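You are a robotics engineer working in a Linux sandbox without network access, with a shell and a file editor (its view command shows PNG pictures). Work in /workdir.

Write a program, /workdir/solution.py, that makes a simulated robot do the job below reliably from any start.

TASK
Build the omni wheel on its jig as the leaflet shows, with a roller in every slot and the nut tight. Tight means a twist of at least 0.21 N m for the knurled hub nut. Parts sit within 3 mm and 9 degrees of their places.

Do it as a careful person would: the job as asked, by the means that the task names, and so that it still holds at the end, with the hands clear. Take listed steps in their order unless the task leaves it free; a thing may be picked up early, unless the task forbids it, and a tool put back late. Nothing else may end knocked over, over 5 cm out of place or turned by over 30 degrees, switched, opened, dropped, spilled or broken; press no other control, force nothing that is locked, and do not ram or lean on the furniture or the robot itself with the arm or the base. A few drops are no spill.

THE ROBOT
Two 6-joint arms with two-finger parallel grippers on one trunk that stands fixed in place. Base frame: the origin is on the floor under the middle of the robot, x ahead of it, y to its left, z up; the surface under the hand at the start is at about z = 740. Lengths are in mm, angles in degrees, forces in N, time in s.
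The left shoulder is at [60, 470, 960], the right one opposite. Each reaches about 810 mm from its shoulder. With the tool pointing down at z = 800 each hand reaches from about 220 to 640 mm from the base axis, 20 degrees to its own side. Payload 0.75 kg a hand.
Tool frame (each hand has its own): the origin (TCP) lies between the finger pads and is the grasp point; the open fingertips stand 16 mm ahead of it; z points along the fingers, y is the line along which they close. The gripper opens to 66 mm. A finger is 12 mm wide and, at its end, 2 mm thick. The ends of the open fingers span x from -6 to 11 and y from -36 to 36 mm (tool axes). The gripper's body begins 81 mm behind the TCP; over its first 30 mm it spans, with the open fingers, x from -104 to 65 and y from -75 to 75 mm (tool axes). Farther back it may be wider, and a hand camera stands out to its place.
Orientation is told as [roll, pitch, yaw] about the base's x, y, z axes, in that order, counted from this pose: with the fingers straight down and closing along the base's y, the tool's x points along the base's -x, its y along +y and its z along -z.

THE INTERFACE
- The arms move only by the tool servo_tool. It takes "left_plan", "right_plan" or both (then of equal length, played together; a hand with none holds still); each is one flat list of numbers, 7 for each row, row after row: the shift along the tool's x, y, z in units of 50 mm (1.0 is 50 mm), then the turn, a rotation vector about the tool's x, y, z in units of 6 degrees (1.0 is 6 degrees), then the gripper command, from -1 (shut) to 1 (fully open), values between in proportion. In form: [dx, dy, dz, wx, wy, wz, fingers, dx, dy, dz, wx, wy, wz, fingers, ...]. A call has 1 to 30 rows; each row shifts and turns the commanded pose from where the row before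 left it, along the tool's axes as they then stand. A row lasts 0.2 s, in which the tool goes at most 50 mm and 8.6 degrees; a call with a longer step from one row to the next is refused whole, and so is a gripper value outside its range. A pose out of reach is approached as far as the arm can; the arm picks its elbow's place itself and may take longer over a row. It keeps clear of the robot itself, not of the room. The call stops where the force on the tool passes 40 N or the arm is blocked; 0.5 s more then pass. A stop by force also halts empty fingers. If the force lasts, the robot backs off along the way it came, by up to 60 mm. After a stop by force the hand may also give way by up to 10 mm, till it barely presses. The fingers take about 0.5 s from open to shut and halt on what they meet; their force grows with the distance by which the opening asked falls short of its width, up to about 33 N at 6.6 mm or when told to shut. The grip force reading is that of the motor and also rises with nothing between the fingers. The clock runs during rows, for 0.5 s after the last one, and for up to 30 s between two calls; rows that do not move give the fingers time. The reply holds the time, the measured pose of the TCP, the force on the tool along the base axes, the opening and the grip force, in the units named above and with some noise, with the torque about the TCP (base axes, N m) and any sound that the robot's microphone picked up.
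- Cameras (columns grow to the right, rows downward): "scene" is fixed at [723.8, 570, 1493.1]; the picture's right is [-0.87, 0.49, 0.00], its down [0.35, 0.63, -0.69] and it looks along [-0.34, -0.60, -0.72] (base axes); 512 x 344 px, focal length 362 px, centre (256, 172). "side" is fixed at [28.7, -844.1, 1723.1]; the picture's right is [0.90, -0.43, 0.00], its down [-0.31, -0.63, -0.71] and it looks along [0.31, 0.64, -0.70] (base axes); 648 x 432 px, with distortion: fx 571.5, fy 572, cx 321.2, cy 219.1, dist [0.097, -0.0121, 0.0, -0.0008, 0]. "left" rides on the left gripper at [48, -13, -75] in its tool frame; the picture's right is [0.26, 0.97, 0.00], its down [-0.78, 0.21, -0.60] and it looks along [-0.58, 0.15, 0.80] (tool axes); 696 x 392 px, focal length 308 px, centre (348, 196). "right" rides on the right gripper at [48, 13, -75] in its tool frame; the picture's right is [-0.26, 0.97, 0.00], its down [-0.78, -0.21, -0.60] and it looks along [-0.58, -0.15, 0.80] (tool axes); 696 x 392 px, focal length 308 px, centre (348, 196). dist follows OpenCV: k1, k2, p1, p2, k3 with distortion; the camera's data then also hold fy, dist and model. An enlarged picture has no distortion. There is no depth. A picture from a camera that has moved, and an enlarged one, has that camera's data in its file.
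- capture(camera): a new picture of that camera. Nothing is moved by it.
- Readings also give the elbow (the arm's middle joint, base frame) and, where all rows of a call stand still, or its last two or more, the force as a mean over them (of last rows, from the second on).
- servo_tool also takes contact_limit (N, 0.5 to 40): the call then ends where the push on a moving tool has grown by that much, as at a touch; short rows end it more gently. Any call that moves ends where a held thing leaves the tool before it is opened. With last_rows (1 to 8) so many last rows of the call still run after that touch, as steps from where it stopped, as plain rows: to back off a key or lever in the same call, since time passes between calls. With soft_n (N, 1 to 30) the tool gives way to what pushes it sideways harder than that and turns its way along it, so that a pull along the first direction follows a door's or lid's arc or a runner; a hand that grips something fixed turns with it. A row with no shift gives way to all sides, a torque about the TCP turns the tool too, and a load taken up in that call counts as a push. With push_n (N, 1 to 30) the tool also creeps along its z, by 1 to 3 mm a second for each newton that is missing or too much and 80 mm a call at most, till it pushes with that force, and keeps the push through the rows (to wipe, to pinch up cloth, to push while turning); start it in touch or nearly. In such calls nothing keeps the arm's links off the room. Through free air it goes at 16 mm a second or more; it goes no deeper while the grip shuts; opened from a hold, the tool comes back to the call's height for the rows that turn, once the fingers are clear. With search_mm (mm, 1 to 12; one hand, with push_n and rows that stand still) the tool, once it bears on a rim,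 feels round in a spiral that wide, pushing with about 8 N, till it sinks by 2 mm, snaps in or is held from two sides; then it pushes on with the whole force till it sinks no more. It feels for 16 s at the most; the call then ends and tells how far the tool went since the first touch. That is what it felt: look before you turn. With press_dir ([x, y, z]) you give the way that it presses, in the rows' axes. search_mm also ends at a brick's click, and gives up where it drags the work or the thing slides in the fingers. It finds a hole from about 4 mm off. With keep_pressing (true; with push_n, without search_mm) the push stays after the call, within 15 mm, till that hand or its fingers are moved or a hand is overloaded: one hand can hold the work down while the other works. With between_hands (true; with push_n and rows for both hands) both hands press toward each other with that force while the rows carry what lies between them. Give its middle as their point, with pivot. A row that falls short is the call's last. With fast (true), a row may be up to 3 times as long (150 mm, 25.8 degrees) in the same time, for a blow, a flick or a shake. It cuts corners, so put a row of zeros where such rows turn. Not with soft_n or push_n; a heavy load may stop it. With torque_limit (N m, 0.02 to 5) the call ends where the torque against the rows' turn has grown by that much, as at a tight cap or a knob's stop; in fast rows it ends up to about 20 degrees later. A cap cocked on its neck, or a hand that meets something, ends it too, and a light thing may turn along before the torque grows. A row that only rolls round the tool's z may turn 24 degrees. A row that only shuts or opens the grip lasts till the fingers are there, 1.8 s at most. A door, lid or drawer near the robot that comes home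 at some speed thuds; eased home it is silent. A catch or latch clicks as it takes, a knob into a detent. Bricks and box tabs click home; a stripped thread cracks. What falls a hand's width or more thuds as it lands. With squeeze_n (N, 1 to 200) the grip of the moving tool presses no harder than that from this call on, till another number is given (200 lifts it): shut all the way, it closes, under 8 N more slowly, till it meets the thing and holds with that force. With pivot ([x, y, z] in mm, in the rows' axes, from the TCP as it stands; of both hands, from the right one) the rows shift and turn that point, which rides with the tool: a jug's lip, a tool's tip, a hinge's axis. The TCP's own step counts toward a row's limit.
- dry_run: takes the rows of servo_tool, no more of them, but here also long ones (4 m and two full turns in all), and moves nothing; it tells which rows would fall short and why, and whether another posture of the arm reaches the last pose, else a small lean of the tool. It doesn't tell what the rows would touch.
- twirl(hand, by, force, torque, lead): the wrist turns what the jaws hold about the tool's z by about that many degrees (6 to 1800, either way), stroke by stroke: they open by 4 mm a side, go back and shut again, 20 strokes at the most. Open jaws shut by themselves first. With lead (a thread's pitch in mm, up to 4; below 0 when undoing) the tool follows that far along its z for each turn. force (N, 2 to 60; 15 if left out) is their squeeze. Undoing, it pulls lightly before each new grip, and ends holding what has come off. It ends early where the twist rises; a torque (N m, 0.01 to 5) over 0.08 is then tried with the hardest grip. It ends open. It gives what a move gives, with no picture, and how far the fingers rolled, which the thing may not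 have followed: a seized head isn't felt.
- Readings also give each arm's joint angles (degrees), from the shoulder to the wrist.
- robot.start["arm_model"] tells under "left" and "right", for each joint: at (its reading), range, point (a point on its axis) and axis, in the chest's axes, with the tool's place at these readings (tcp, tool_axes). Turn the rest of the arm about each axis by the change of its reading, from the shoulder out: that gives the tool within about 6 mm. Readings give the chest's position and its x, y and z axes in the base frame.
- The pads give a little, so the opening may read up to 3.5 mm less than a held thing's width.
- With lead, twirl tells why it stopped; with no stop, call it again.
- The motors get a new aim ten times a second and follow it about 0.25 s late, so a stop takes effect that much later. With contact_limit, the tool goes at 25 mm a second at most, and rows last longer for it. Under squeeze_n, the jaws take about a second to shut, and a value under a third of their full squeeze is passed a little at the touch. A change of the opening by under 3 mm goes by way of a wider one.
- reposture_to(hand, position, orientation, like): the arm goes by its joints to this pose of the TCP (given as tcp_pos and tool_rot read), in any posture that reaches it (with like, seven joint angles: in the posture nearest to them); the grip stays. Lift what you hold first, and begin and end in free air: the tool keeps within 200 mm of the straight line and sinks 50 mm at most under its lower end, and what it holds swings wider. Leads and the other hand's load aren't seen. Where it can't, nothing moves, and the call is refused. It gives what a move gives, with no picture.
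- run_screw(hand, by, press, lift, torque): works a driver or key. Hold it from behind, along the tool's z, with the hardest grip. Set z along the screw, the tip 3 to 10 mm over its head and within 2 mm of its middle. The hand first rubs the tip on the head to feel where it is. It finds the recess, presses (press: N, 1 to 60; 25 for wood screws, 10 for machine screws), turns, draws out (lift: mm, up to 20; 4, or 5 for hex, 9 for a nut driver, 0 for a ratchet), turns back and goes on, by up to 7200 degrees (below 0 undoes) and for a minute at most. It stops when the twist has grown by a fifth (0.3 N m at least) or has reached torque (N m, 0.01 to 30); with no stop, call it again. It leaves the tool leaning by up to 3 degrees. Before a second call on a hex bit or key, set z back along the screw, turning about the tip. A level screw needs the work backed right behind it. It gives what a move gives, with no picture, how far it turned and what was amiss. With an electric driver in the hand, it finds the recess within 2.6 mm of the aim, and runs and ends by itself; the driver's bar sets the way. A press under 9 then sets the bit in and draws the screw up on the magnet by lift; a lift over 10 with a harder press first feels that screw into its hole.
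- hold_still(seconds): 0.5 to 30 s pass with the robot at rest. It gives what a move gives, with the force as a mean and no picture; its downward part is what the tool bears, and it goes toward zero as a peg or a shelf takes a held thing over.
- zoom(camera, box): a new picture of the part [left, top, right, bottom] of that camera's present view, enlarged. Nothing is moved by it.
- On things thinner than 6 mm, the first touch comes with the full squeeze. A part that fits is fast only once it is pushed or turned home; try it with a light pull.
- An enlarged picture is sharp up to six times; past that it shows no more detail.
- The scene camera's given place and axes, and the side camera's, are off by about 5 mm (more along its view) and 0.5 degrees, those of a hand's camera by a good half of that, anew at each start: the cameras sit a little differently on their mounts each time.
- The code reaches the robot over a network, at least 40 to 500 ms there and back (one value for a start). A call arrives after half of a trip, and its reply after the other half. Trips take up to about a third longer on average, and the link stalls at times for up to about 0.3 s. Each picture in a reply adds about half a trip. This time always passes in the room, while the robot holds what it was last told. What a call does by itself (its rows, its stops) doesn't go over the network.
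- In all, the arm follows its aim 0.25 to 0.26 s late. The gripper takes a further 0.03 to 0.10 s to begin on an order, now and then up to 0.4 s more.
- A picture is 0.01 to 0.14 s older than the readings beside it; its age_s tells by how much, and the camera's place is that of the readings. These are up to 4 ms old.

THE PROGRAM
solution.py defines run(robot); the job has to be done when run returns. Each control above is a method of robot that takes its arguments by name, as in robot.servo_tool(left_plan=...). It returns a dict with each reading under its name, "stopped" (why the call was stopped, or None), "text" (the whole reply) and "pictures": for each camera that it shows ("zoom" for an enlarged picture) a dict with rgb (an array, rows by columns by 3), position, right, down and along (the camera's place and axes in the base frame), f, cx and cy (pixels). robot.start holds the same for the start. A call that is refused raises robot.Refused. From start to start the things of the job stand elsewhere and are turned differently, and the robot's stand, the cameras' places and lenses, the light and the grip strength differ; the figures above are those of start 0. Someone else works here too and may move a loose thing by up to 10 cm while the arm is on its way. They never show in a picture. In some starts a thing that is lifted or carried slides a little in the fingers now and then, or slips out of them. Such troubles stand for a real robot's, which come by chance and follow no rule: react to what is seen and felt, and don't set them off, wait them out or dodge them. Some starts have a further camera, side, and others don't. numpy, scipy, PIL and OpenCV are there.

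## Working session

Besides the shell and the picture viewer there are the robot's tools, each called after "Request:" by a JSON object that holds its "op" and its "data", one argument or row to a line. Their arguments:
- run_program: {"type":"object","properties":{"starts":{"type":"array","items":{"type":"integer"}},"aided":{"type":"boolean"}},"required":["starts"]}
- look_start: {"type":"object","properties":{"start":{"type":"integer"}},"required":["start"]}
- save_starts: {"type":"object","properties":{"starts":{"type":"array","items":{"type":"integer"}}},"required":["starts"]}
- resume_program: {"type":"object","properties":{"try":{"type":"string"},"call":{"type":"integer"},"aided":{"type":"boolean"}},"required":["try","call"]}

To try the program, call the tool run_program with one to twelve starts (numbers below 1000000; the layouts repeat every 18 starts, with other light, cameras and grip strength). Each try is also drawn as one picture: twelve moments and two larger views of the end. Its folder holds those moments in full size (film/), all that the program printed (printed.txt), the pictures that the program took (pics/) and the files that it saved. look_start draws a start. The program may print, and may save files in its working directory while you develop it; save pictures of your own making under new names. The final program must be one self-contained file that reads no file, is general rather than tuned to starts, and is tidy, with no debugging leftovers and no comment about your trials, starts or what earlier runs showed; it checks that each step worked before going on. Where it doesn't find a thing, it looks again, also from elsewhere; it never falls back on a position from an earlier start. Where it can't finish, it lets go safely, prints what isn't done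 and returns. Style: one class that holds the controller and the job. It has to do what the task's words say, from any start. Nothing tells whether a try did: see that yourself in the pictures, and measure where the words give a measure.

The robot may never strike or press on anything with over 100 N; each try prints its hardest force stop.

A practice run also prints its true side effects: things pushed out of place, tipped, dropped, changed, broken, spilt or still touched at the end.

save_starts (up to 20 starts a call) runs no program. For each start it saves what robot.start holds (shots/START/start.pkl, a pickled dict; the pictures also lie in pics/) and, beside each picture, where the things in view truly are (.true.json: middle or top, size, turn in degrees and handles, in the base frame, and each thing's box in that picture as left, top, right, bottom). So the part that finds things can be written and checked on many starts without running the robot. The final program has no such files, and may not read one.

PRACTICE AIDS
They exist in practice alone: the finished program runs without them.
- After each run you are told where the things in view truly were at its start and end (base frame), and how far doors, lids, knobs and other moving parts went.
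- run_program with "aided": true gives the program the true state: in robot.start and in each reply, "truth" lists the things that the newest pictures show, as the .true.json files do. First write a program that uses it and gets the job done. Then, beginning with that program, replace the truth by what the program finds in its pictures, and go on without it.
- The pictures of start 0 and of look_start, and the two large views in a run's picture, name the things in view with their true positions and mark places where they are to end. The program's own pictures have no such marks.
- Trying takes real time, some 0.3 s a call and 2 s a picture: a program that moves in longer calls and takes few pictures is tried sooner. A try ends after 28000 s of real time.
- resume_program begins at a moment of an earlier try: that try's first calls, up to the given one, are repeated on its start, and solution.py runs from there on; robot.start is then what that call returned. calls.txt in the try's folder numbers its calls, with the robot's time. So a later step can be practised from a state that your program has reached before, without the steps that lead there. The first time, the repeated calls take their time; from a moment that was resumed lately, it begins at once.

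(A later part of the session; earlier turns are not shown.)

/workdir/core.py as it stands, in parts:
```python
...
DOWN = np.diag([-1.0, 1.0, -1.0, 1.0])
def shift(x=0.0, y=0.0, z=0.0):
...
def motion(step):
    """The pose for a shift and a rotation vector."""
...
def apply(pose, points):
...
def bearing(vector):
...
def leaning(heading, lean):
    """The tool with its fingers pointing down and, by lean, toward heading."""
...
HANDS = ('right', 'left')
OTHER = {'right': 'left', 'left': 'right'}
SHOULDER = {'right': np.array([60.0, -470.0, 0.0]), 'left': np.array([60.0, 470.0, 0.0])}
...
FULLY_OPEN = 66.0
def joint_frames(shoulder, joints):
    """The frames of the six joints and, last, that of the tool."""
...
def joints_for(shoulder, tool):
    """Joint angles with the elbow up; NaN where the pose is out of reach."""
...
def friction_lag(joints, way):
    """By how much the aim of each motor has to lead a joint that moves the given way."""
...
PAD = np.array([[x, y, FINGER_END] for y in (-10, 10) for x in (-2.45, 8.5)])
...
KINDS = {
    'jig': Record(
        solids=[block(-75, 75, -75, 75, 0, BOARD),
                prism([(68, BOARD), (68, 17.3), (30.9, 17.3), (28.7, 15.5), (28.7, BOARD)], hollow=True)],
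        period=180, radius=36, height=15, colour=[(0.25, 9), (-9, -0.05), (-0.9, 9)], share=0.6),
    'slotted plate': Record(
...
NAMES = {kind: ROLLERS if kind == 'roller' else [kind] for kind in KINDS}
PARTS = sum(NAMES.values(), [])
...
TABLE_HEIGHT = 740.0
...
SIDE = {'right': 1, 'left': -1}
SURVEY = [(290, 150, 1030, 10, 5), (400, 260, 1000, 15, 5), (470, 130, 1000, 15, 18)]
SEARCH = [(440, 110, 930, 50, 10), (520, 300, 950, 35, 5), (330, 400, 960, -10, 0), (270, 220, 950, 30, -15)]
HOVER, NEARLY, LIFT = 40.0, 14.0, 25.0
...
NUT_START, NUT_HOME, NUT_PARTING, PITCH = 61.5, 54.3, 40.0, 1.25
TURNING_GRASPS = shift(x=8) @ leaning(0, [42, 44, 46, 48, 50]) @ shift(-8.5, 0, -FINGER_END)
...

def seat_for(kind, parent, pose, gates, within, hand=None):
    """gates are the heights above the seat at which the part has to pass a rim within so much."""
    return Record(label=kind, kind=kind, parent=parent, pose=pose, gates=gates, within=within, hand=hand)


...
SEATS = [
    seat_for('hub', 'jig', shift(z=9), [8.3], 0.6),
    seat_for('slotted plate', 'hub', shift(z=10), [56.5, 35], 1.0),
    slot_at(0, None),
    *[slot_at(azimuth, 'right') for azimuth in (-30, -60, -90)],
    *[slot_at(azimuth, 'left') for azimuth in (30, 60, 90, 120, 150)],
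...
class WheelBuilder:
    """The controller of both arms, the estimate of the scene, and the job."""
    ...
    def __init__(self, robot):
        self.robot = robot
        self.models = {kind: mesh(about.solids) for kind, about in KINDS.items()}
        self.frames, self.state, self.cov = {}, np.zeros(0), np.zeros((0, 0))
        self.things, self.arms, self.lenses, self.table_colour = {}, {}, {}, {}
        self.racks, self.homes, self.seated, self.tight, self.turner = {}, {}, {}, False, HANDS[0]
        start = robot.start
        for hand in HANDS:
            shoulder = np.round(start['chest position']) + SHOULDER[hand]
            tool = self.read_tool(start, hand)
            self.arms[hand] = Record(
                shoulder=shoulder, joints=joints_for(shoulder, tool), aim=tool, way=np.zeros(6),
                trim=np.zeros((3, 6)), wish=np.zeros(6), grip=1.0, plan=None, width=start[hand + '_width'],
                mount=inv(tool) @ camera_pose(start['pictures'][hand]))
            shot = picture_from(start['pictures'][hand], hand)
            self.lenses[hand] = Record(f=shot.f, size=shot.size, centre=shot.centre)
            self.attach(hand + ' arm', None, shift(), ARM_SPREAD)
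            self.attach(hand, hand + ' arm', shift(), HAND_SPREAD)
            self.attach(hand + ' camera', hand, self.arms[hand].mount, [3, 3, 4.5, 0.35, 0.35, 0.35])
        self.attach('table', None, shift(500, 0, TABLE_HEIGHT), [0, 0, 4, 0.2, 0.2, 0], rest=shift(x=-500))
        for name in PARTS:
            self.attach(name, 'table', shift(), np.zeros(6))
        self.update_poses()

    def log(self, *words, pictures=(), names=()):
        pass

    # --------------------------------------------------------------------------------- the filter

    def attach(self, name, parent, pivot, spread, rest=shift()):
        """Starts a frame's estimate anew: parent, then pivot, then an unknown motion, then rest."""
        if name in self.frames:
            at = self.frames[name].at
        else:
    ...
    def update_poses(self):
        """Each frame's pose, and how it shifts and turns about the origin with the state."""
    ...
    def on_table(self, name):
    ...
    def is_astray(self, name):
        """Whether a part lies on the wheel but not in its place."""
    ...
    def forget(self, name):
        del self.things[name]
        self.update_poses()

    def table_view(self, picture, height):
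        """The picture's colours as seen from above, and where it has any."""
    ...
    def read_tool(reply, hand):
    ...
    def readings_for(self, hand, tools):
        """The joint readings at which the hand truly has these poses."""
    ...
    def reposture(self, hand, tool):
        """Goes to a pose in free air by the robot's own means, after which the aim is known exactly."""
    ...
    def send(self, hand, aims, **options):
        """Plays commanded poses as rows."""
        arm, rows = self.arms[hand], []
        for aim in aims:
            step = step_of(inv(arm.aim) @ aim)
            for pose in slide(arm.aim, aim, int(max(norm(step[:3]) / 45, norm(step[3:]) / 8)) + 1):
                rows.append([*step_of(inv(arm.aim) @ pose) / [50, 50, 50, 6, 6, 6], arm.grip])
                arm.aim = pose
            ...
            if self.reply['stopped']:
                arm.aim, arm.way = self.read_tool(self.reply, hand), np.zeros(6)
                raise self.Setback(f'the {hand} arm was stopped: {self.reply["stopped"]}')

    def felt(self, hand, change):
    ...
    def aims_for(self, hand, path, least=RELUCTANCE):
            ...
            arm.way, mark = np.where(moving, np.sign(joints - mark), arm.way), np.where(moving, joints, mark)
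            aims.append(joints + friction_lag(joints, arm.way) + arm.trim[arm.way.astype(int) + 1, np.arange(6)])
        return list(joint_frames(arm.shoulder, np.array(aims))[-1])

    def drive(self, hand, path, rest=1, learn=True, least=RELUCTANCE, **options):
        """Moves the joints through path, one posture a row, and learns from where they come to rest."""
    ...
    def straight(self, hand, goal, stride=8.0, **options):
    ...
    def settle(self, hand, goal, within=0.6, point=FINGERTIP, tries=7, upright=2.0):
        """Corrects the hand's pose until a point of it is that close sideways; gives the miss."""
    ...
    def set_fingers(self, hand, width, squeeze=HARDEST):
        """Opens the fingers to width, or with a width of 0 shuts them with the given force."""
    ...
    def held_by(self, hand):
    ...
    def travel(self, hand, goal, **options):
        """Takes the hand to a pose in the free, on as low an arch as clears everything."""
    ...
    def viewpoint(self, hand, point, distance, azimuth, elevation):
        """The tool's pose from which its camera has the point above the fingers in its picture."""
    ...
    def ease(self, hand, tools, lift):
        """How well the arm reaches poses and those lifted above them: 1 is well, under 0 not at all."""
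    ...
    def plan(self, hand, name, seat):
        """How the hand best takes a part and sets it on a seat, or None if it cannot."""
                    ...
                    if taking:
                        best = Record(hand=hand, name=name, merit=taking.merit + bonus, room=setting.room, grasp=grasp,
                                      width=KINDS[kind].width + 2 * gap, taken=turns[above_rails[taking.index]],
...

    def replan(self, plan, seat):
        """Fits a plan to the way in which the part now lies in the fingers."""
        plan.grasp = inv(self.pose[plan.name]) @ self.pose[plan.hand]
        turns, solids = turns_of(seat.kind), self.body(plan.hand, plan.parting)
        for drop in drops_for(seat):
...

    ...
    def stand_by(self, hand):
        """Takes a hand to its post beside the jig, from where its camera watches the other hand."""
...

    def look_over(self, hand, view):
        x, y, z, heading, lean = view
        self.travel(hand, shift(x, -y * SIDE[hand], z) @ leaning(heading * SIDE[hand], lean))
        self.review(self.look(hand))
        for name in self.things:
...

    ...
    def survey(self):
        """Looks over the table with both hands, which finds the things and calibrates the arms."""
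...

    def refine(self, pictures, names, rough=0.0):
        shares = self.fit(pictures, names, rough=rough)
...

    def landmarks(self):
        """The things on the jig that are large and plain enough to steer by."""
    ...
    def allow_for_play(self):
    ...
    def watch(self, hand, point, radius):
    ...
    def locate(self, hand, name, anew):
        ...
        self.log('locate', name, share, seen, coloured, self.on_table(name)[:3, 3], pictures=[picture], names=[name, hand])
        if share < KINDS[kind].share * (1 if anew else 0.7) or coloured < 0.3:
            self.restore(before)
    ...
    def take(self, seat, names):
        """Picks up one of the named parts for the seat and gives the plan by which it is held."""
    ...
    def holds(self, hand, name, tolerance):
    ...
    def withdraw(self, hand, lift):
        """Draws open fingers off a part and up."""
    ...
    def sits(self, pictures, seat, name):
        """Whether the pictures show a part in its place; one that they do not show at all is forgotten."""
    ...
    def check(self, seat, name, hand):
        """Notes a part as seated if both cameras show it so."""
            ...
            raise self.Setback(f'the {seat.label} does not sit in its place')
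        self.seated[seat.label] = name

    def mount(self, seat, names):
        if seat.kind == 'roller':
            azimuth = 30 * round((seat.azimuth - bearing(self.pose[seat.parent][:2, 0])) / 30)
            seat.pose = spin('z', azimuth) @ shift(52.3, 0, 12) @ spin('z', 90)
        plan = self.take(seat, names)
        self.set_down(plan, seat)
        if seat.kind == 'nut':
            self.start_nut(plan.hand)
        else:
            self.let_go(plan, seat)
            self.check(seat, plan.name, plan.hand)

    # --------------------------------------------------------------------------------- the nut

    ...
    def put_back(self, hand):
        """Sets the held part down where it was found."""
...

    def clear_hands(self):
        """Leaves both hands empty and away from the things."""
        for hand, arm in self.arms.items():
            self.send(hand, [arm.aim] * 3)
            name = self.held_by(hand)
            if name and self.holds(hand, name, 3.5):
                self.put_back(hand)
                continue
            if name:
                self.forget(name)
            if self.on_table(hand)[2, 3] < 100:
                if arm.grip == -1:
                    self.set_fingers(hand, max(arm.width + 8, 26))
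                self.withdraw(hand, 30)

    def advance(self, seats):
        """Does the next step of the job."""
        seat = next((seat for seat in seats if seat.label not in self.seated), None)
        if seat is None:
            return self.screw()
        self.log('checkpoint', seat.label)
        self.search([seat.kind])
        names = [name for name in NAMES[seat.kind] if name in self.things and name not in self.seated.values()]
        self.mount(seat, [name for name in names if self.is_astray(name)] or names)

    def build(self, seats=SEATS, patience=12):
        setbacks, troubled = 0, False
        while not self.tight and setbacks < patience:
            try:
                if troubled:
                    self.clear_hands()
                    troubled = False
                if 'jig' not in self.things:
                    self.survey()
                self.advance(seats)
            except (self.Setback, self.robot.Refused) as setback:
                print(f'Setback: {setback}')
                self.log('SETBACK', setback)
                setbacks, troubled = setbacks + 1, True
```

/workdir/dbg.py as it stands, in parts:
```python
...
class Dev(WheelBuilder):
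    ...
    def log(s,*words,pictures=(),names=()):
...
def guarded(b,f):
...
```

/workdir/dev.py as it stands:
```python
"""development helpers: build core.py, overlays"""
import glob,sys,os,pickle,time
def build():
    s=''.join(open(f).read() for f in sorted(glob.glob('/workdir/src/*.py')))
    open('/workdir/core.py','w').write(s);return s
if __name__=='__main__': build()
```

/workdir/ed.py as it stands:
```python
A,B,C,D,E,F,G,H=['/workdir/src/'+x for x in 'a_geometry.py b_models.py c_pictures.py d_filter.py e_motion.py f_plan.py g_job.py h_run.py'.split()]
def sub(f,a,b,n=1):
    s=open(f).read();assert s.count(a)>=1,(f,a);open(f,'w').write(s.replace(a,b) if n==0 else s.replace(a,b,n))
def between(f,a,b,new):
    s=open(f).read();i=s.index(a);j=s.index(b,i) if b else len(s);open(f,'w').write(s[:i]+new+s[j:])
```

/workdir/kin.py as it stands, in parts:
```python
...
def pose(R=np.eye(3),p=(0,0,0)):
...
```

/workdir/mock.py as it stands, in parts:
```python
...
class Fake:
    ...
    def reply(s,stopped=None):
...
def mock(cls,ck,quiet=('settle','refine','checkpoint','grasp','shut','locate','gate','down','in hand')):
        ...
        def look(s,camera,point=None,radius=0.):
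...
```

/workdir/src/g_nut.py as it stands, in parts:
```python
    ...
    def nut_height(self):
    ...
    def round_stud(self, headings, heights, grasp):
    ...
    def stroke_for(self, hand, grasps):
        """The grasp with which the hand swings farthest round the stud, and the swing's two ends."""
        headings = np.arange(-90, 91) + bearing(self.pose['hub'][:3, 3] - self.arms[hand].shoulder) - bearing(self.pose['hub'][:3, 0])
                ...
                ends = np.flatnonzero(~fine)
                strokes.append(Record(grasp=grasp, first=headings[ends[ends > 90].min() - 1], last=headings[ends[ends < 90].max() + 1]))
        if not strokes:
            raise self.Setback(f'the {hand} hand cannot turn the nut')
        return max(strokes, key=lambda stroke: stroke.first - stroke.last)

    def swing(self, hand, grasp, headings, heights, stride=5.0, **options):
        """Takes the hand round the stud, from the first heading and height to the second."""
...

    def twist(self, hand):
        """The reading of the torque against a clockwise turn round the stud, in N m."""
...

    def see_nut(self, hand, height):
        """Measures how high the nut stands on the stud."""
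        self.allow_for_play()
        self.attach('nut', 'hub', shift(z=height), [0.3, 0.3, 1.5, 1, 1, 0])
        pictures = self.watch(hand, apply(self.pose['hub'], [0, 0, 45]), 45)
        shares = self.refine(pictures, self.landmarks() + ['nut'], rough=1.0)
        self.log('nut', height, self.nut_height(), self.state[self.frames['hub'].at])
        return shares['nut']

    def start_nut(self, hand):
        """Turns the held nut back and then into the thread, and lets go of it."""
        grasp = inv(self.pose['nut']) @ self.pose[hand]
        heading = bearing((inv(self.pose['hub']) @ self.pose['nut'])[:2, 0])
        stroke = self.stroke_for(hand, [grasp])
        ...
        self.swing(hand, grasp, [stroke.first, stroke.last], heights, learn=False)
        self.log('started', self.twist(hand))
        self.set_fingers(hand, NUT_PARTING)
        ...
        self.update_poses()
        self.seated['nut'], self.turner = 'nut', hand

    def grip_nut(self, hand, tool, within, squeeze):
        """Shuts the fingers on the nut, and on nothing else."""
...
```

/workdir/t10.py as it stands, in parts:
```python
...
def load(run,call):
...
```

```bash
cd /workdir; cat > /tmp/a.py <<'EOF'
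import sys;sys.path.insert(0,'/workdir')
from dbg import *
for run,lo,hi in (('021_start6',305,372),('021_start7',299,331),('021_start3',299,331)):
    st,L=pickle.load(open(f'/workdir/runs/{run}/log.pkl','rb'))
    aim={h:None for h in HANDS};print(run);out=[]
    for n,k,a,r in L:
        if k=='reposture_to':
            T=shift(*a['position']);T[:3,:3]=Rotation.from_euler('xyz',a['orientation'],degrees=True).as_matrix();aim[a['hand']]=T@DOWN
        if k!='servo_tool': continue
        h='left' if 'left_plan' in a else 'right'
        rows=np.reshape(a[h+'_plan'],(-1,7))
        for row in rows: aim[h]=aim[h]@motion(row[:6]*[50,50,50,6,6,6])
        T=WheelBuilder.read_tool(r,h)
        if r['stopped']: aim[h]=T
        if lo<=n<=hi:
            sh=np.array([0,0,960])+SHOULDER[h];q=joints_for(sh,T)
            out.append(f"{n}{h[0]} r{len(rows)} z{T[2,3]:.0f} d{T[2,3]-aim[h][2,3]:+.0f} q{q[1]:.1f}/{q[2]:.0f} w{r[h+'_width']:.0f}"+(' STOP' if r['stopped'] else ''))
    print(' | '.join(out))
EOF
python3 /tmp/a.py
```

```text
021_start6
305l r18 z822 d-18 q66.7/35 w28 | 306l r2 z822 d-17 q66.7/35 w40 | 307l r14 z825 d-16 q60.9/47 w40 | 310l r4 z825 d-16 q61.3/46 w28 | 311l r18 z823 d-14 q65.3/38 w28 | 312l r2 z824 d-13 q65.1/38 w40 | 313l r13 z827 d-16 q61.1/47 w40 | 316l r2 z820 d-16 q61.3/47 w40 | 317l r2 z822 d-38 q61.0/48 w40 | 318l r4 z823 d-37 q61.0/47 w28 | 319l r18 z820 d-14 q64.9/39 w28 | 320l r2 z818 d-16 q64.9/39 w40 | 321l r13 z829 d-16 q60.9/47 w40 | 324l r2 z826 d-10 q61.1/47 w40 | 325l r2 z823 d-12 q61.4/47 w40 | 326l r4 z823 d-12 q61.4/47 w28 | 327l r18 z823 d+0 q56.3/56 w26 STOP | 328l r2 z824 d+1 q56.3/56 w40 | 329l r10 z844 d+4 q59.2/48 w40 | 332l r4 z840 d+4 q59.9/47 w40 | 333l r4 z836 d+6 q60.1/47 w40 | 334l r3 z836 d+5 q60.0/47 w40 | 335l r3 z836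 d+8 q60.0/48 w40 | 336l r3 z830 d+5 q60.8/47 w40 | 337l r4 z834 d+9 q60.7/47 w0 | 338l r2 z830 d+5 q60.8/47 w40 | 341l r2 z830 d+8 q60.8/47 w40 | 342l r2 z827 d+10 q60.9/47 w40 | 343l r2 z827 d+11 q60.9/47 w40 | 344l r2 z827 d+10 q61.2/47 w40 | 345l r2 z827 d+14 q61.2/47 w40 | 346l r4 z831 d+18 q60.9/47 w0 | 347l r2 z831 d+19 q60.8/47 w40 | 350l r3 z829 d+14 q61.5/46 w40 | 351l r2 z828 d+19 q61.6/45 w40 | 352l r2 z828 d+21 q61.6/45 w40 | 353l r2 z828 d+22 q61.7/45 w40 | 354l r2 z828 d+24 q61.6/46 w40 | 355l r4 z831 d+27 q61.4/46 w0 | 356l r2 z831 d+27 q61.3/46 w40 | 359l r3 z825 d+19 q61.2/49 w40 | 360l r3 z825 d+20 q60.8/49 w40 | 361l r2 z825 d+21 q60.8/49 w40 | 362l r2 z825 d+21 q60.8/49 w40 | 363l r2 z825 d+22 q60.8/49 w40 | 364l r4 z830 d+27 q60.6/49 w0 | 365l r2 z830 d+27 q60.5/49 w40 | 368r r3 z922 d-13 q34.5/72 w66 | 369l r3 z830 d+27 q60.5/49 w40 | 370l r9 z871 d-10 q53.6/57 w40 | 371l r13 z835 d+29 q61.0/48 w40 | 372l r3 z835 d+32 q61.4/48 w40
021_start7
299r r2 z819 d+0 q64.7/41 w40 | 300r r14 z825 d+2 q61.5/47 w40 | 303r r4 z825 d+2 q61.5/47 w28 | 304r r18 z820 d+2 q64.7/41 w28 | 305r r2 z819 d+1 q64.6/41 w40 | 306r r13 z825 d+1 q61.2/48 w40 | 309r r4 z825 d+2 q61.3/48 w27 | 310r r18 z820 d+3 q65.0/40 w27 | 311r r2 z819 d+2 q64.9/40 w40 | 312r r13 z823 d+1 q60.3/50 w40 | 315r r2 z824 d+1 q61.3/48 w40 | 316r r4 z824 d+1 q61.3/48 w28 | 317r r18 z822 d+0 q55.7/59 w25 STOP | 318r r2 z821 d-1 q55.7/59 w40 | 319r r10 z828 d+4 q61.9/46 w40 | 322r r2 z826 d+4 q63.0/44 w40 | 323r r2 z826 d-12 q62.2/45 w40 | 324r r4 z826 d-12 q62.2/45 w28 | 325r r18 z826 d+0 q54.2/61 w25 STOP | 326r r2 z826 d-0 q54.2/62 w40 | 327r r7 z822 d+3 q57.2/56 w40 | 330r r2 z821 d-12 q57.2/56 w40 | 331r r2 z821 d-12 q57.2/56 w40
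021_start3
300l r4 z820 d-15 q61.3/48 w28 | 301l r18 z819 d-12 q65.8/39 w28 | 302l r2 z819 d-12 q65.9/38 w40 | 303l r14 z820 d-14 q60.6/50 w40 | 306l r2 z826 d-32 q60.3/50 w40 | 307l r2 z819 d-8 q60.7/50 w40 | 308l r4 z819 d-9 q60.7/50 w28 | 309l r18 z820 d+0 q55.7/60 w26 STOP | 310l r2 z817 d-3 q55.7/60 w40 | 311l r10 z838 d+4 q60.5/47 w40 | 314l r4 z833 d+9 q61.5/46 w40 | 315l r3 z824 d+4 q62.2/46 w40 | 316l r2 z832 d-11 q61.5/46 w40 | 317l r3 z830 d-10 q61.5/46 w40 | 318l r3 z820 d+6 q62.0/47 w40 | 319l r4 z820 d+6 q62.0/47 w28 | 320l r18 z822 d+0 q54.1/63 w26 STOP | 321l r2 z821 d-1 q54.1/63 w40 | 322l r7 z825 d+5 q56.6/57 w40 | 325l r2 z823 d-11 q56.7/57 w40 | 326l r2 z821 d-12 q56.7/57 w40 | 327l r2 z821 d-12 q56.7/57 w40 | 328l r4 z821 d-11 q56.5/57 w28 | 329l r5 z821 d-12 q55.4/59 w28 | 330l r5 z822 d-11 q54.4/61 w28 | 331l r5 z823 d-10 q53.6/63 w26
```

```bash
cd /workdir; cat > /tmp/a.py <<'EOF'
import sys;sys.path.insert(0,'/workdir')
from dbg import *
for run in ('021_start7','021_start3','021_start8','021_start5','021_start34'):
    st,L=pickle.load(open(f'/workdir/runs/{run}/log.pkl','rb'))
    aim={h:None for h in HANDS};print(run);acc={h:[] for h in HANDS};last={}
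    def flush(h,n):
        if len(acc[h])>3: print(' ',h,'until',n,len(acc[h]),'median dq',np.median(acc[h],0),'pure q2 %.2f'%np.median(np.array(acc[h])@[0,1,.5,0,0,0]))
        acc[h]=[]
    for n,k,a,r in L:
        if k=='reposture_to':
            T=shift(*a['position']);T[:3,:3]=Rotation.from_euler('xyz',a['orientation'],degrees=True).as_matrix();aim[a['hand']]=T@DOWN
        if k!='servo_tool': continue
        h='left' if 'left_plan' in a else 'right';sh=np.array([0,0,960])+SHOULDER[h]
        rows=np.reshape(a[h+'_plan'],(-1,7));aims=[]
        for row in rows: aim[h]=aim[h]@motion(row[:6]*[50,50,50,6,6,6]);aims.append(aim[h])
        T=WheelBuilder.read_tool(r,h);q=joints_for(sh,T)
        if r['stopped']:
            row=int(r['stopped'].split('row ')[1].split()[0]);flush(h,n)
            print('  stop',n,r['stopped'][:60],'\n    meas-aim of row',q-joints_for(sh,aims[row-1]),'model sag',-friction_lag(q,0),'prev',last[h]);aim[h]=T
        else:
            d=q-joints_for(sh,aim[h]);last[h]=d
            if r[h+'_width']>31 or n<110: acc[h].append(d+friction_lag(q,0))
    for h in HANDS: flush(h,n)
EOF
python3 /tmp/a.py
```

```text
021_start7
  right until 52 29 median dq [-0.19 -0.77 -0.16  0.04  0.03 -0.13] pure q2 -0.72
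  stop 52 stopped in row 5 (right hand): the held thing left the tool; 
    meas-aim of row [ 0.27  1.96  0.94 -0.01 -0.3   0.18] model sag [-0.    1.52  0.43 -0.    0.17 -0.  ] prev [-0.19  0.81  0.4   0.27  0.21 -0.26]
  right until 317 139 median dq [-0.07 -2.27  0.72  0.48 -0.37 -0.1 ] pure q2 -1.92
  stop 317 stopped in row 12 (right hand): the torque grew by the amoun 
    meas-aim of row [-1.14 -1.69  3.07 -0.24 -3.72 -1.51] model sag [-0.    1.53  0.43 -0.    0.17 -0.  ] prev [ 0.17 -1.03  1.92  1.05 -0.24 -1.04]
  right until 325 4 median dq [ 0.25 -1.74 -0.49  0.01  0.51 -0.12] pure q2 -1.98
  stop 325 stopped in row 7 (right hand): the torque grew by the amount 
    meas-aim of row [ -1.16   1.23  -0.96  10.6    2.4  -13.65] model sag [-0.    1.52  0.43 -0.    0.17 -0.  ] prev [ 0.25  1.18 -0.46 -0.02  0.84 -0.1 ]
  right until 429 24 median dq [-0.12 -1.72 -0.78  0.1  -0.12 -0.28] pure q2 -2.06
  left until 429 5 median dq [-0.11 -0.54  0.25  0.26  0.12 -0.43] pure q2 -0.40
021_start3
  left until 309 132 median dq [-0.11 -1.18  1.2   0.07 -0.55 -0.13] pure q2 -0.63
  stop 309 stopped in row 13 (left hand): the torque grew by the amount 
    meas-aim of row [-2.43 -2.13  6.    2.26 -8.54 -7.98] model sag [-0.    1.53  0.43 -0.    0.17 -0.  ] prev [ 0.35  0.05  1.35  0.47 -0.7  -0.49]
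  left until 320 7 median dq [ 0.22 -1.87 -0.57  0.27  0.34 -0.44] pure q2 -2.11
  stop 320 stopped in row 7 (left hand): the torque grew by the amount  
    meas-aim of row [ -1.31   1.34  -0.63  12.21   2.14 -15.79] model sag [-0.    1.51  0.43 -0.    0.17 -0.  ] prev [ 0.24 -0.51  0.02  0.38  0.58 -0.83]
  left until 388 16 median dq [-0.25 -1.62 -0.69  0.6   0.19 -0.22] pure q2 -1.86
  stop 388 stopped in row 6 (left hand): the held thing left the tool;  
    meas-aim of row [-0.61 -0.37  0.22  2.63 -0.75 -2.24] model sag [-0.    1.51  0.43 -0.    0.17 -0.  ] prev [-0.23  0.81  0.42  2.14  0.31 -2.38]
  right until 539 47 median dq [ 0.07 -0.69  0.14  0.08 -0.14  0.03] pure q2 -0.64
  left until 539 77 median dq [ 0.35 -0.67 -1.11 -0.47  0.82  0.11] pure q2 -1.20
021_start8
  right until 332 165 median dq [ 0.12 -0.16 -0.26 -0.2  -0.02  0.17] pure q2 -0.50
  stop 332 stopped in row 8 (right hand): the torque grew by the amount 
    meas-aim of row [ -1.47   2.85  -1.36  15.23   0.84 -19.43] model sag [-0.    1.52  0.43 -0.    0.17 -0.  ] prev [ 0.55  2.08 -1.29 -1.06  0.51  1.37]
  right until 516 110 median dq [-0.08 -0.24 -2.04 -0.18  0.66  0.28] pure q2 -1.34
  left until 516 26 median dq [ 0.01 -0.72  0.14 -0.1  -0.05  0.16] pure q2 -0.68
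021_start5
  left until 321 156 median dq [-0.1  -0.23 -0.5  -0.12  0.18  0.08] pure q2 -0.62
  stop 321 stopped in row 14 (left hand): the torque grew by the amount 
    meas-aim of row [-1.81 -1.01  4.12  1.67 -7.34 -6.87] model sag [-0.    1.54  0.43 -0.    0.17 -0.  ] prev [ 0.3   1.66 -0.95 -0.78  0.47  0.87]
  left until 339 11 median dq [-0.19 -2.6   0.78  0.59 -0.16 -0.67] pure q2 -2.19
  stop 339 stopped in row 12 (left hand): the held thing left the tool; 
    meas-aim of row [ -3.51  -2.65   4.3   29.28 -10.09 -36.57] model sag [-0.    1.49  0.43 -0.    0.17 -0.  ] prev [ 0.19 -1.04  1.2   0.62 -0.02 -0.48]
  right until 504 27 median dq [-0.06 -0.89  0.33  0.05 -0.06  0.1 ] pure q2 -0.67
  left until 504 91 median dq [-0.77 -2.56 -0.42  1.45  0.19 -0.25] pure q2 -2.88
021_start34
  right until 299 137 median dq [ 0.17 -0.09 -0.35 -0.15 -0.07  0.16] pure q2 -0.54
  stop 299 stopped in row 14 (right hand): the held thing left the tool 
    meas-aim of row [-1.77 -1.13  4.41  1.75 -8.05 -6.2 ] model sag [-0.    1.56  0.43 -0.    0.17 -0.  ] prev [-0.19  2.95 -0.61 -0.41  0.22 -0.05]
  right until 416 58 median dq [ 0.04 -2.34  0.02 -0.19  0.32  0.33] pure q2 -2.33
  left until 416 29 median dq [ 0.07 -0.8   0.12  0.05 -0.22  0.02] pure q2 -0.69
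```

```bash
cd /workdir; for s in 13 29 34; do echo == $s; grep -E "collar" runs/021_start$s/log.txt | grep -v -E "checkpoint|plan" | cut -c1-120 | head -9; done; ls runs/021_start13/o | grep locate | tr '\n' ' '; python3 mont.py v/m.png 2 600 $(ls runs/021_start13/o/*locate* | sed -n 3,4p) $(ls runs/021_start29/o/*locate* | sed -n 3p) $(ls runs/021_start34/o/*locate* | sed -n 3p)
```

```text
== 13
4 recognise collar [426.00 -6.00] 0.74 0.50 0.61
6 recognise collar [440.00 2.00] 0.88 1.00 0.76
45 locate collar 0.90 1.00 0.22 [437.14 0.61 0.00]
45 SETBACK the collar is no longer where it was
51 recognise collar [436.00 2.00] 0.95 1.00 0.76
54 locate collar 0.90 1.00 0.22 [437.25 0.75 0.00]
54 SETBACK the collar is no longer where it was
60 recognise collar [436.00 2.00] 0.96 1.00 0.77
63 locate collar 0.89 1.00 0.25 [437.19 1.06 0.00]
== 29
12 recognise collar [418.00 134.00] 0.83 1.00 0.84
76 locate collar 0.82 1.00 0.14 [421.68 128.51 0.00]
76 SETBACK the collar is no longer where it was
89 recognise collar [424.00 130.00] 0.90 1.00 0.86
91 locate collar 0.83 1.00 0.15 [421.64 128.18 0.00]
91 SETBACK the collar is no longer where it was
104 recognise collar [424.00 130.00] 0.94 1.00 0.85
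106 locate collar 0.87 0.97 0.19 [421.64 128.15 0.00]
106 SETBACK the collar is no longer where it was
== 34
4 recognise collar [390.00 156.00] 0.95 1.00 0.54
46 locate collar 0.03 1.00 0.00 [448.05 164.93 0.00]
46 SETBACK the collar is no longer where it was
57 recognise collar [384.00 172.00] 0.96 1.00 0.69
60 locate collar 0.85 1.00 0.79 [383.89 173.11 0.00]
62 locate collar 0.85 1.00 0.82 [383.70 173.38 0.01]
70 refine {jig:0.61 hub:0.77 collar:0.87}
79 sits collar 0.84 [-0.60 0.21 -1.55] 0.24
0021_locate_right.jpg 0023_locate_right.jpg 0045_locate_left.jpg 0054_locate_left.jpg 0063_locate_left.jpg 0072_locate_left.jpg 0081_locate_left.jpg 
```

View /workdir/v/m.png

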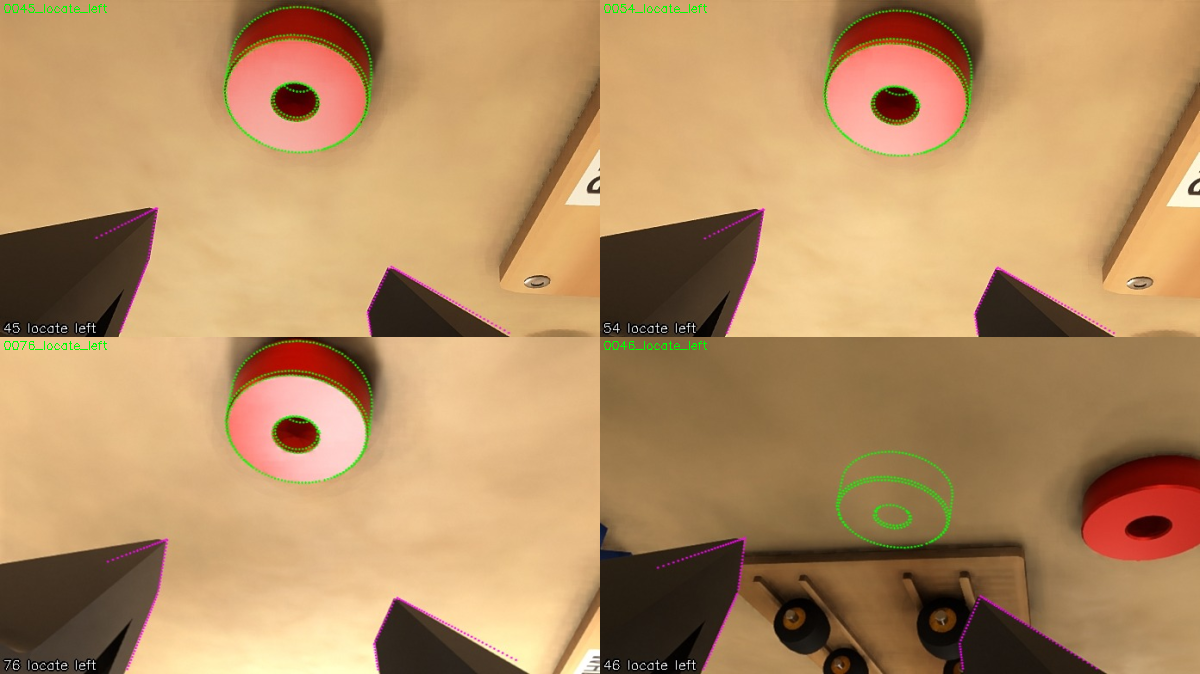

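```bash
cd /workdir; cat > /tmp/p.py <<'EOF'
from ed import *
N='/workdir/src/g_nut.py'
# the offset that the robot keeps after a stop
sub(D,"trim=np.zeros((3, 6)), wish=np.zeros(6),","trim=np.zeros((3, 6)), held_up=np.zeros(6), wish=np.zeros(6),")
sub(E,"""                arm.aim, arm.way = self.read_tool(self.reply, hand), np.zeros(6)
""","""                arm.aim, arm.way = self.read_tool(self.reply, hand), np.zeros(6)
                arm.held_up = 0.8 * friction_lag(arm.joints, 0)
""")
sub(E,'"""Plays commanded poses as rows."""','"""Plays commanded poses as rows. From a stop on, the robot itself makes up for the sag there."""')
sub(E,"aims.append(joints + friction_lag(joints, arm.way) + arm.trim[arm.way.astype(int) + 1, np.arange(6)])",
"trim = arm.trim[arm.way.astype(int) + 1, np.arange(6)]\n            aims.append(joints + friction_lag(joints, arm.way) + trim - arm.held_up)")
sub(G,"if share < KINDS[kind].share * (1 if anew else 0.7) or coloured < 0.3:","if share < KINDS[kind].share * (1 if anew else 0.7) + 0.2 * (coloured < 0.3):")
sub(D,"""        del self.things[name]
        self.update_poses()

    def table_view""","""        self.lost.append(self.pose[name][:3, 3])
        del self.things[name]
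        self.update_poses()

    def table_view""")
sub(D,"self.racks, self.homes, self.seated, self.tight, self.turner = {}, {}, {}, False, HANDS[0]","self.racks, self.homes, self.lost = {}, {}, []\n        self.seated, self.tight, self.turner = {}, False, HANDS[0]")
sub(D,"SEARCH = [","LAST_TURN, TWIST = 35.0, 0.3\nSEARCH = [")
between(G,"    def look_over(self, hand, view):","        self.review(",'''    def look_over(self, hand, tool):
        self.travel(hand, tool)
''')
sub(D,"def seat_for(",'''def view_from(hand, x, y, z, heading, lean):
    return shift(x, -y * SIDE[hand], z) @ leaning(heading * SIDE[hand], lean)


def seat_for(''')
between(G,"        for hand in HANDS:\n            self.reposture","    def refine",'''        for hand in HANDS:
            self.reposture(hand, view_from(hand, 300, 330, 1000, 30, 0))
        for hand in HANDS:
            for view in SURVEY + SEARCH:
                if view in SURVEY or 'jig' not in self.things:
                    self.look_over(hand, view_from(hand, *view))
            if 'jig' not in self.things:
                raise self.Setback('the jig was not found')
            self.stand_by(hand)
            self.refine([self.look(hand, self.pose['jig'][:3, 3], 110)], ['jig'])
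        self.search()

    def search(self):
        """Looks for missing parts: round where they were last, then from one place after another."""
        views = []
        while self.lost:
            point = np.r_[self.lost.pop()[:2], TABLE_HEIGHT]
            for hand in sorted(HANDS, key=lambda hand: norm(point - self.arms[hand].shoulder)):
                views.append((hand, self.viewpoint(hand, point, 280, bearing(self.arms[hand].shoulder - point), 62)))
        views += [(hand, view_from(hand, *view)) for group in (SURVEY[::-1], SEARCH) for hand in HANDS for view in group]
        for hand, tool in views:
            if len(self.things) < len(PARTS) and self.ease(hand, tool, 0) > 0:
                self.stand_by(OTHER[hand])
                self.look_over(hand, tool)

''')
sub(G,"""        self.seated[seat.label] = name

    def mount""","""        self.seated[seat.label] = name

    def inspect(self, seats):
        \"\"\"Whether the parts of these seats are still in them, as seen from both posts.\"\"\"
        for hand in HANDS:
            self.stand_by(hand)
        self.allow_for_play()
        pictures = self.watch(HANDS[0], apply(self.pose['hub'], [0, 0, 28]), 62)
        self.refine(pictures, self.landmarks(), rough=1.5)
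        for seat in seats:
            if not self.sits(pictures, seat, self.seated[seat.label]):
                del self.seated[seat.label]
                raise self.Setback(f'the {seat.label} is no longer in its place')

    def mount""")
sub(G,"""        plan = self.take(seat, names)
""","""        plan = self.take(seat, names)
        plan.seat = seat
""")
between(N,"    def see_nut","    def start_nut",'''    def see_nut(self, hand, height):
        """Measures how high the nut stands on the stud."""
        self.allow_for_play()
        self.attach('nut', 'hub', shift(z=height), [0.3, 0.3, 1.5, 1, 1, 0])
        pictures = self.watch(hand, apply(self.pose['hub'], [0, 0, 45]), 45)
        shares = self.refine(pictures, self.landmarks() + ['nut'], rough=1.0)
        self.log('nut', height, self.nut_height(), self.state[self.frames['hub'].at], self.state[self.frames['nut'].at])
        if shares['nut'] < KINDS['nut'].share:
            raise self.Setback('the nut is not to be seen on the stud')
        return self.nut_height()

''')
sub(N,"        self.seated['nut'], self.turner = 'nut', hand\n","        self.seated['nut'], self.turner = 'nut', hand\n        self.withdraw(hand, 10)\n")
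sub(N,"strokes.append(Record(grasp=grasp, first=headings[ends[ends > 90].min() - 1], last=headings[ends[ends < 90].max() + 1]))",
"first, last = headings[ends[ends > 90].min() - 1], headings[ends[ends < 90].max() + 1]\n                strokes.append(Record(hand=hand, grasp=grasp, middle=(first + last) / 2, span=first - last))")
sub(N,"key=lambda stroke: stroke.first - stroke.last)","key=lambda stroke: stroke.span)")
sub(N,"and the swing's two ends.","and that swing.")
between(N,"    def swing","    def twist",'''    def swing(self, stroke, to, heights, stride=5.0, **options):
        """Takes the hand round the stud to so many degrees off the stroke's middle, and between the heights."""
        turned = inv(self.round_stud(stroke.middle, 0, shift())) @ self.pose[stroke.hand] @ inv(stroke.grasp)
        start = bearing(turned[:2, 0])
        time = np.linspace(0, 1, int(abs(to - start) / stride) + 3)[1:]
        time = (time + time ** 2 * (3 - 2 * time)) / 2
        tools = self.round_stud(stroke.middle + start + (to - start) * time, np.interp(time, [0, 1], heights), stroke.grasp)
        self.drive(stroke.hand, self.readings_for(stroke.hand, tools), **options)

''')
between(N,"        grasp = inv(self.pose['nut']) @ self.pose[hand]\n        heading","        self.log('started'",'''        stroke = self.stroke_for(hand, [inv(self.pose['nut']) @ self.pose[hand]])
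        for end in (stroke.span / 2, -stroke.span / 2):
            self.swing(stroke, end, [NUT_START - 1.5] * 2, learn=False)
''')
between(N,"    def grip_nut",None,'''    def grip_nut(self, hand, tool):
        """Shuts the fingers on the nut, and on nothing else; gives how much too high they are."""
        corner = PAD[1] * [1, 0, 1]
        for _ in range(4):
            if self.settle(hand, tool, 1.3, corner, tries=5, upright=1.5) > 2:
                continue
            self.set_fingers(hand, 0)
            miss = apply(self.pose[hand], corner) - apply(tool, corner)
            self.log('grip', miss, self.arms[hand].width, self.reply[hand + '_grip_force'], self.twist(hand))
            if 25 < self.arms[hand].width < 30.3 and norm(miss) < 5:
                return miss[2]
            self.set_fingers(hand, NUT_PARTING)
            self.see_nut(hand, self.nut_height())
        raise self.Setback('the fingers do not take the nut')

    def turn_nut(self, stroke, height, angle, limit=TWIST):
        """One stroke, clockwise for an angle over 0; tells whether the twist stopped it."""
        hand, level = stroke.hand, height - self.depth
        self.swing(stroke, angle / 2, [level] * 2, stride=7)
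        level += min(self.grip_nut(hand, self.round_stud(stroke.middle + angle / 2, level, stroke.grasp)), 1) - 0.7
        try:
            self.swing(stroke, -angle / 2, [level, level - PITCH * angle / 360], learn=False, torque_limit=limit)
        except self.Setback:
            if 'torque' not in str(self.reply['stopped']):
                raise
        self.log('turn', angle, limit, stroke, level)
        stopped = bool(self.reply['stopped'])
        self.set_fingers(hand, NUT_PARTING)
        return stopped

    def reach_round_nut(self):
        """Brings the open fingers round the nut and gives the stroke for turning it."""
        hand = self.turner
        stroke = self.stroke_for(hand, TURNING_GRASPS)
        self.stand_by(OTHER[hand])
        self.arms[hand].grip = 2 * NUT_PARTING / FULLY_OPEN - 1
        self.travel(hand, self.round_stud(stroke.middle, self.nut_height() + 22, stroke.grasp))
        height = self.see_nut(hand, self.nut_height())
        self.settle(hand, self.round_stud(stroke.middle, height + 20, stroke.grasp), 1.0, upright=3)
        self.straight(hand, self.round_stud(stroke.middle, height - self.depth, stroke.grasp), stride=5)
        return stroke

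    def screw(self):
        """Runs the nut down in long strokes and tightens it in short ones, until the twist stops them."""
        stroke = self.reach_round_nut()
        height = lowest = self.nut_height()
        idle = stops = 0
        while stops < 2 and idle < 6:
            ahead = max(height - NUT_HOME, 0) / PITCH * 360
            angle = min(ahead + LAST_TURN, stroke.span) if stops + idle == 0 else LAST_TURN
            strokes = 1 if ahead < 4 * stroke.span or ahead > 1900 else 3
            stopped = any(self.turn_nut(stroke, height - PITCH * angle / 360 * k, angle) for k in range(strokes))
            height = self.see_nut(stroke.hand, height - PITCH * min(angle * strokes, ahead) / 360)
            stops = stops + 1 if stopped else stops * (height > lowest - 0.1)
            idle, lowest = (0, height) if height < lowest - 0.1 else (idle + 1, lowest)
        self.log('checkpoint', 'home', height, stops, idle)
        if height > NUT_HOME + 1.5:
            for _ in range(int((NUT_START - height) / PITCH * 360 / stroke.span) + 1):
                self.turn_nut(stroke, height, -stroke.span, 2 * TWIST)
            raise self.Setback('the nut does not run down')
        self.after(stroke, height)
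        self.withdraw(stroke.hand, 30)
        self.tight = True

    depth = 1.5

    def after(self, stroke, height):
        pass
''')
between(H,"    def clear_hands",None,'''    def clear_hands(self):
        """Leaves both hands empty and away from the things."""
        for hand, arm in self.arms.items():
            self.send(hand, [arm.aim] * 3)
            name = self.held_by(hand)
            if name and self.holds(hand, name, 3.5):
                self.put_back(hand)
                continue
            if name:
                self.forget(name)
            if self.on_table(hand)[2, 3] < 100:
                if arm.grip == -1:
                    self.set_fingers(hand, max(arm.width + 8, 26))
                self.withdraw(hand, 30)
            if name and norm(self.lost[-1][:2] - self.pose['jig'][:2, 3]) < 80:
                self.things[name] = arm.plan.seat.kind
                self.attach(name, arm.plan.seat.parent, arm.plan.seat.pose @ arm.plan.set, np.zeros(6))
                self.update_poses()
                self.check(arm.plan.seat, name, hand)

    def advance(self, seats):
        """Does the next step of the job."""
        seat = next((seat for seat in seats if seat.label not in self.seated), None)
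        if seat is None:
            self.screw()
            return self.inspect([seat for seat in seats if seat.kind == 'spoked plate'])
        self.log('checkpoint', seat.label)
        if self.lost or not any(name in self.things and name not in self.seated.values() for name in NAMES[seat.kind]):
            self.search()
        names = [name for name in NAMES[seat.kind] if name in self.things and name not in self.seated.values()]
        astray = [name for name in names if self.is_astray(name)]
        if seat.kind == 'spoked plate':
            if astray:
                self.put_back(self.take(seat, astray).hand)
            self.inspect([seat for seat in seats if seat.kind in ('slotted plate', 'roller')])
        self.mount(seat, astray or names)

    def build(self, seats=SEATS, patience=12):
        setbacks, troubled = 0, False
        while not self.tight and setbacks < patience:
            try:
                if troubled:
                    troubled = False
                    self.clear_hands()
                if 'jig' not in self.things:
                    self.survey()
                self.advance(seats)
            except (self.Setback, self.robot.Refused) as setback:
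                print(f'Setback: {setback}')
                self.log('SETBACK', setback)
                setbacks, troubled = setbacks + 1, True
''')
sub(G,"""        plan = self.take(seat, names)
        plan.seat = seat
""","""        plan = self.take(seat, names)
""")
sub(F,"best = Record(hand=hand, name=name,","best = Record(hand=hand, name=name, seat=seat,")
sub(F,"        plan.grasp = inv(self.pose[plan.name]) @ self.pose[plan.hand]\n","        plan.seat, plan.grasp = seat, inv(self.pose[plan.name]) @ self.pose[plan.hand]\n")
EOF
python3 /tmp/p.py; python3 dev.py
cat > nutexp.py <<'EOF'
from dbg import *
class Exp(Dev):
    more=False
    def log(s,*w,**k):
        if w[0]=='turn':
            _,angle,limit,st,level=w;hand=st.hand;r=s.reply
            head=bearing((inv(s.round_stud(st.middle,0,shift()))@s.pose[hand]@inv(st.grasp))[:2,0]);goal=s.round_stud(st.middle+head,level,st.grasp)
            e=apply(s.pose[hand],(8.5,0,16))-apply(goal,(8.5,0,16))
            snd=[l for l in r['text'].split('\n') if 'sound' in l.lower() or 'crack' in l.lower() or 'click' in l.lower()]
            w=('turn',angle,'lim',limit,'got',angle/2-head,'e',e,'M',s.twist(hand),'w',r[hand+'_width'],r[hand+'_grip_force'],'STOP' if r['stopped'] else '',' '.join(snd))
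        super().log(*w,**k)
    def after(s,st,z):
        if not s.more: return
        for lim in (0.4,0.5):
            if not any(s.turn_nut(st,z,35,lim) for _ in range(2)): break
            z=s.see_nut(st.hand,z)
        for lim in (0.15,0.2,0.25,0.3,0.4,0.5,0.5,0.5):
            s.turn_nut(st,z,-35,lim);z2=s.see_nut(st.hand,z)
EOF
cat > solution.py <<'EOF'
import sys,os;sys.path.insert(0,'/workdir')
from nutexp import *
def run(robot):
    n=int(os.getcwd().split('start')[-1])
    b=start(robot,Exp);b.depth=[1.0,3.5][n%2];b.more=n<36
    t=time.time()
    guarded(b,lambda:b.build([s for s in SEATS if s.kind!='roller' or n>=36],8))
    print('real',time.time()-t,time.strftime('%H:%M:%S'))
EOF
cat > /tmp/m.py <<'EOF'
import sys,glob;sys.path.insert(0,'/workdir')
from mock import *
from nutexp import Exp
ck='/workdir/runs/020_start3/ck_18.pkl'
b=mock(Exp,ck);b.more=True;b.lost=[]
for a in b.arms.values(): a.held_up=np.zeros(6)
ev={3:'slip',9:'slip',14:'stop',20:'stop'};cnt=[0]
def hook(s,h,a):
    if b.held_by(h) and len(a[h+'_plan'])>70:
        cnt[0]+=1;e=ev.get(cnt[0])
        if e: 
            s.aim[h]=joint_frames(b.arms[h].shoulder,s.j[h])[-1]
            if e=='slip':
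                s.w[h]=0.;n=b.held_by(h);b._back=(n,b.things[n])
            return e
b.robot.hook=hook
def review(p):
    if getattr(b,'_back',None) and b._back[0] not in b.things:
        n,k=b._back;b.things[n]=k;b.attach(n,'table',b.homes[n],np.zeros(6));b.update_poses()
b.review=review
b.build();print(b.robot.t,b.tight)
EOF
time python3 /tmp/m.py | cut -c1-130 | grep -v -E " (sits|grip|plan) "| awk 'NR<16||NR%8==0'
```

```text
Setback: the right arm was stopped: slip
47 SETBACK the right arm was stopped: slip
Setback: the left arm was stopped: slip
157 SETBACK the left arm was stopped: slip
Setback: the right arm was stopped: stop
232 SETBACK the right arm was stopped: stop
Setback: the right arm was stopped: stop
308 SETBACK the right arm was stopped: stop
350 started 0.00
355 nut 61.50 61.50 [0.00 0.00 0.00 0.00 0.00 0.00] [0.00 0.00 0.00 0.00 0.00 0.00]
361 turn 76.00 0.30 namespace(hand='left', grasp=array([[-0.67,  0.  ,  0.74,  1.8 ],
       [ 0.  ,  1.  ,  0.  ,  0.  ],
       [-0.74,  0.  , -0.67, 17.02],
       [ 0.  ,  0.  ,  0.  ,  1.  ]]), middle=np.float64(-72.88403052684473), span=np.float64(76.0)) 59.48
364 nut 61.24 61.24 [0.00 0.00 0.00 0.00 0.00 0.00] [0.00 0.00 0.00 0.00 0.00 0.00]
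368 turn 76.00 0.30 namespace(hand='left', grasp=array([[-0.67,  0.  ,  0.74,  1.8 ],
       [ 0.  ,  0.  ,  0.  ,  1.  ]]), middle=np.float64(-72.88403052684473), span=np.float64(76.0)) 58.63
       [-0.74,  0.  , -0.67, 17.02],
       [ 0.  ,  1.  ,  0.  ,  0.  ],
       [ 0.  ,  1.  ,  0.  ,  0.  ],
421 turn 76.00 0.30 namespace(hand='left', grasp=array([[-0.67,  0.  ,  0.74,  1.8 ],
429 nut 58.33 58.33 [0.00 0.00 0.00 0.00 0.00 0.00] [0.00 0.00 0.00 0.00 0.00 0.00]
       [ 0.  ,  0.  ,  0.  ,  1.  ]]), middle=np.float64(-72.88403052684473), span=np.float64(76.0)) 55.95
       [-0.74,  0.  , -0.67, 17.02],
       [-0.74,  0.  , -0.67, 17.02],
       [ 0.  ,  1.  ,  0.  ,  0.  ],
484 turn 76.00 0.30 namespace(hand='left', grasp=array([[-0.67,  0.  ,  0.74,  1.8 ],
494 turn 76.00 0.30 namespace(hand='left', grasp=array([[-0.67,  0.  ,  0.74,  1.8 ],
       [ 0.  ,  0.  ,  0.  ,  1.  ]]), middle=np.float64(-72.88403052684473), span=np.float64(76.0)) 52.98
       [ 0.  ,  1.  ,  0.  ,  0.  ],
525 nut 54.30 54.30 [0.00 0.00 0.00 0.00 0.00 0.00] [0.00 0.00 0.00 0.00 0.00 0.00]
       [-0.74,  0.  , -0.67, 17.02],
547 turn 35 0.50 namespace(hand='left', grasp=array([[-0.67,  0.  ,  0.74,  1.8 ],
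       [ 0.  ,  0.  ,  0.  ,  1.  ]]), middle=np.float64(-72.88403052684473), span=np.float64(76.0)) 52.41
       [ 0.  ,  1.  ,  0.  ,  0.  ],
574 nut 54.30 54.30 [0.00 0.00 0.00 0.00 0.00 0.00] [0.00 0.00 0.00 0.00 0.00 0.00]
       [-0.74,  0.  , -0.67, 17.02],
595 turn -35 0.50 namespace(hand='left', grasp=array([[-0.67,  0.  ,  0.74,  1.8 ],
real	0m17.751s
user	0m17.697s
sys	0m0.167s
```

```bash
cd /tmp; cat >> /tmp/m.py <<'EOF'
st=b.stroke_for('left',TURNING_GRASPS);Exp.log(b,'turn',35,.3,st,53.);print(open('log.txt').read()[-200:])
EOF
python3 /tmp/m.py | tail -3
```

```text
964.0000000000631 True
602 turn 35 lim 0.30 got 53.37 e [-31.68 143.42 105.21] M 0.00 w 66.00 0.00  
```

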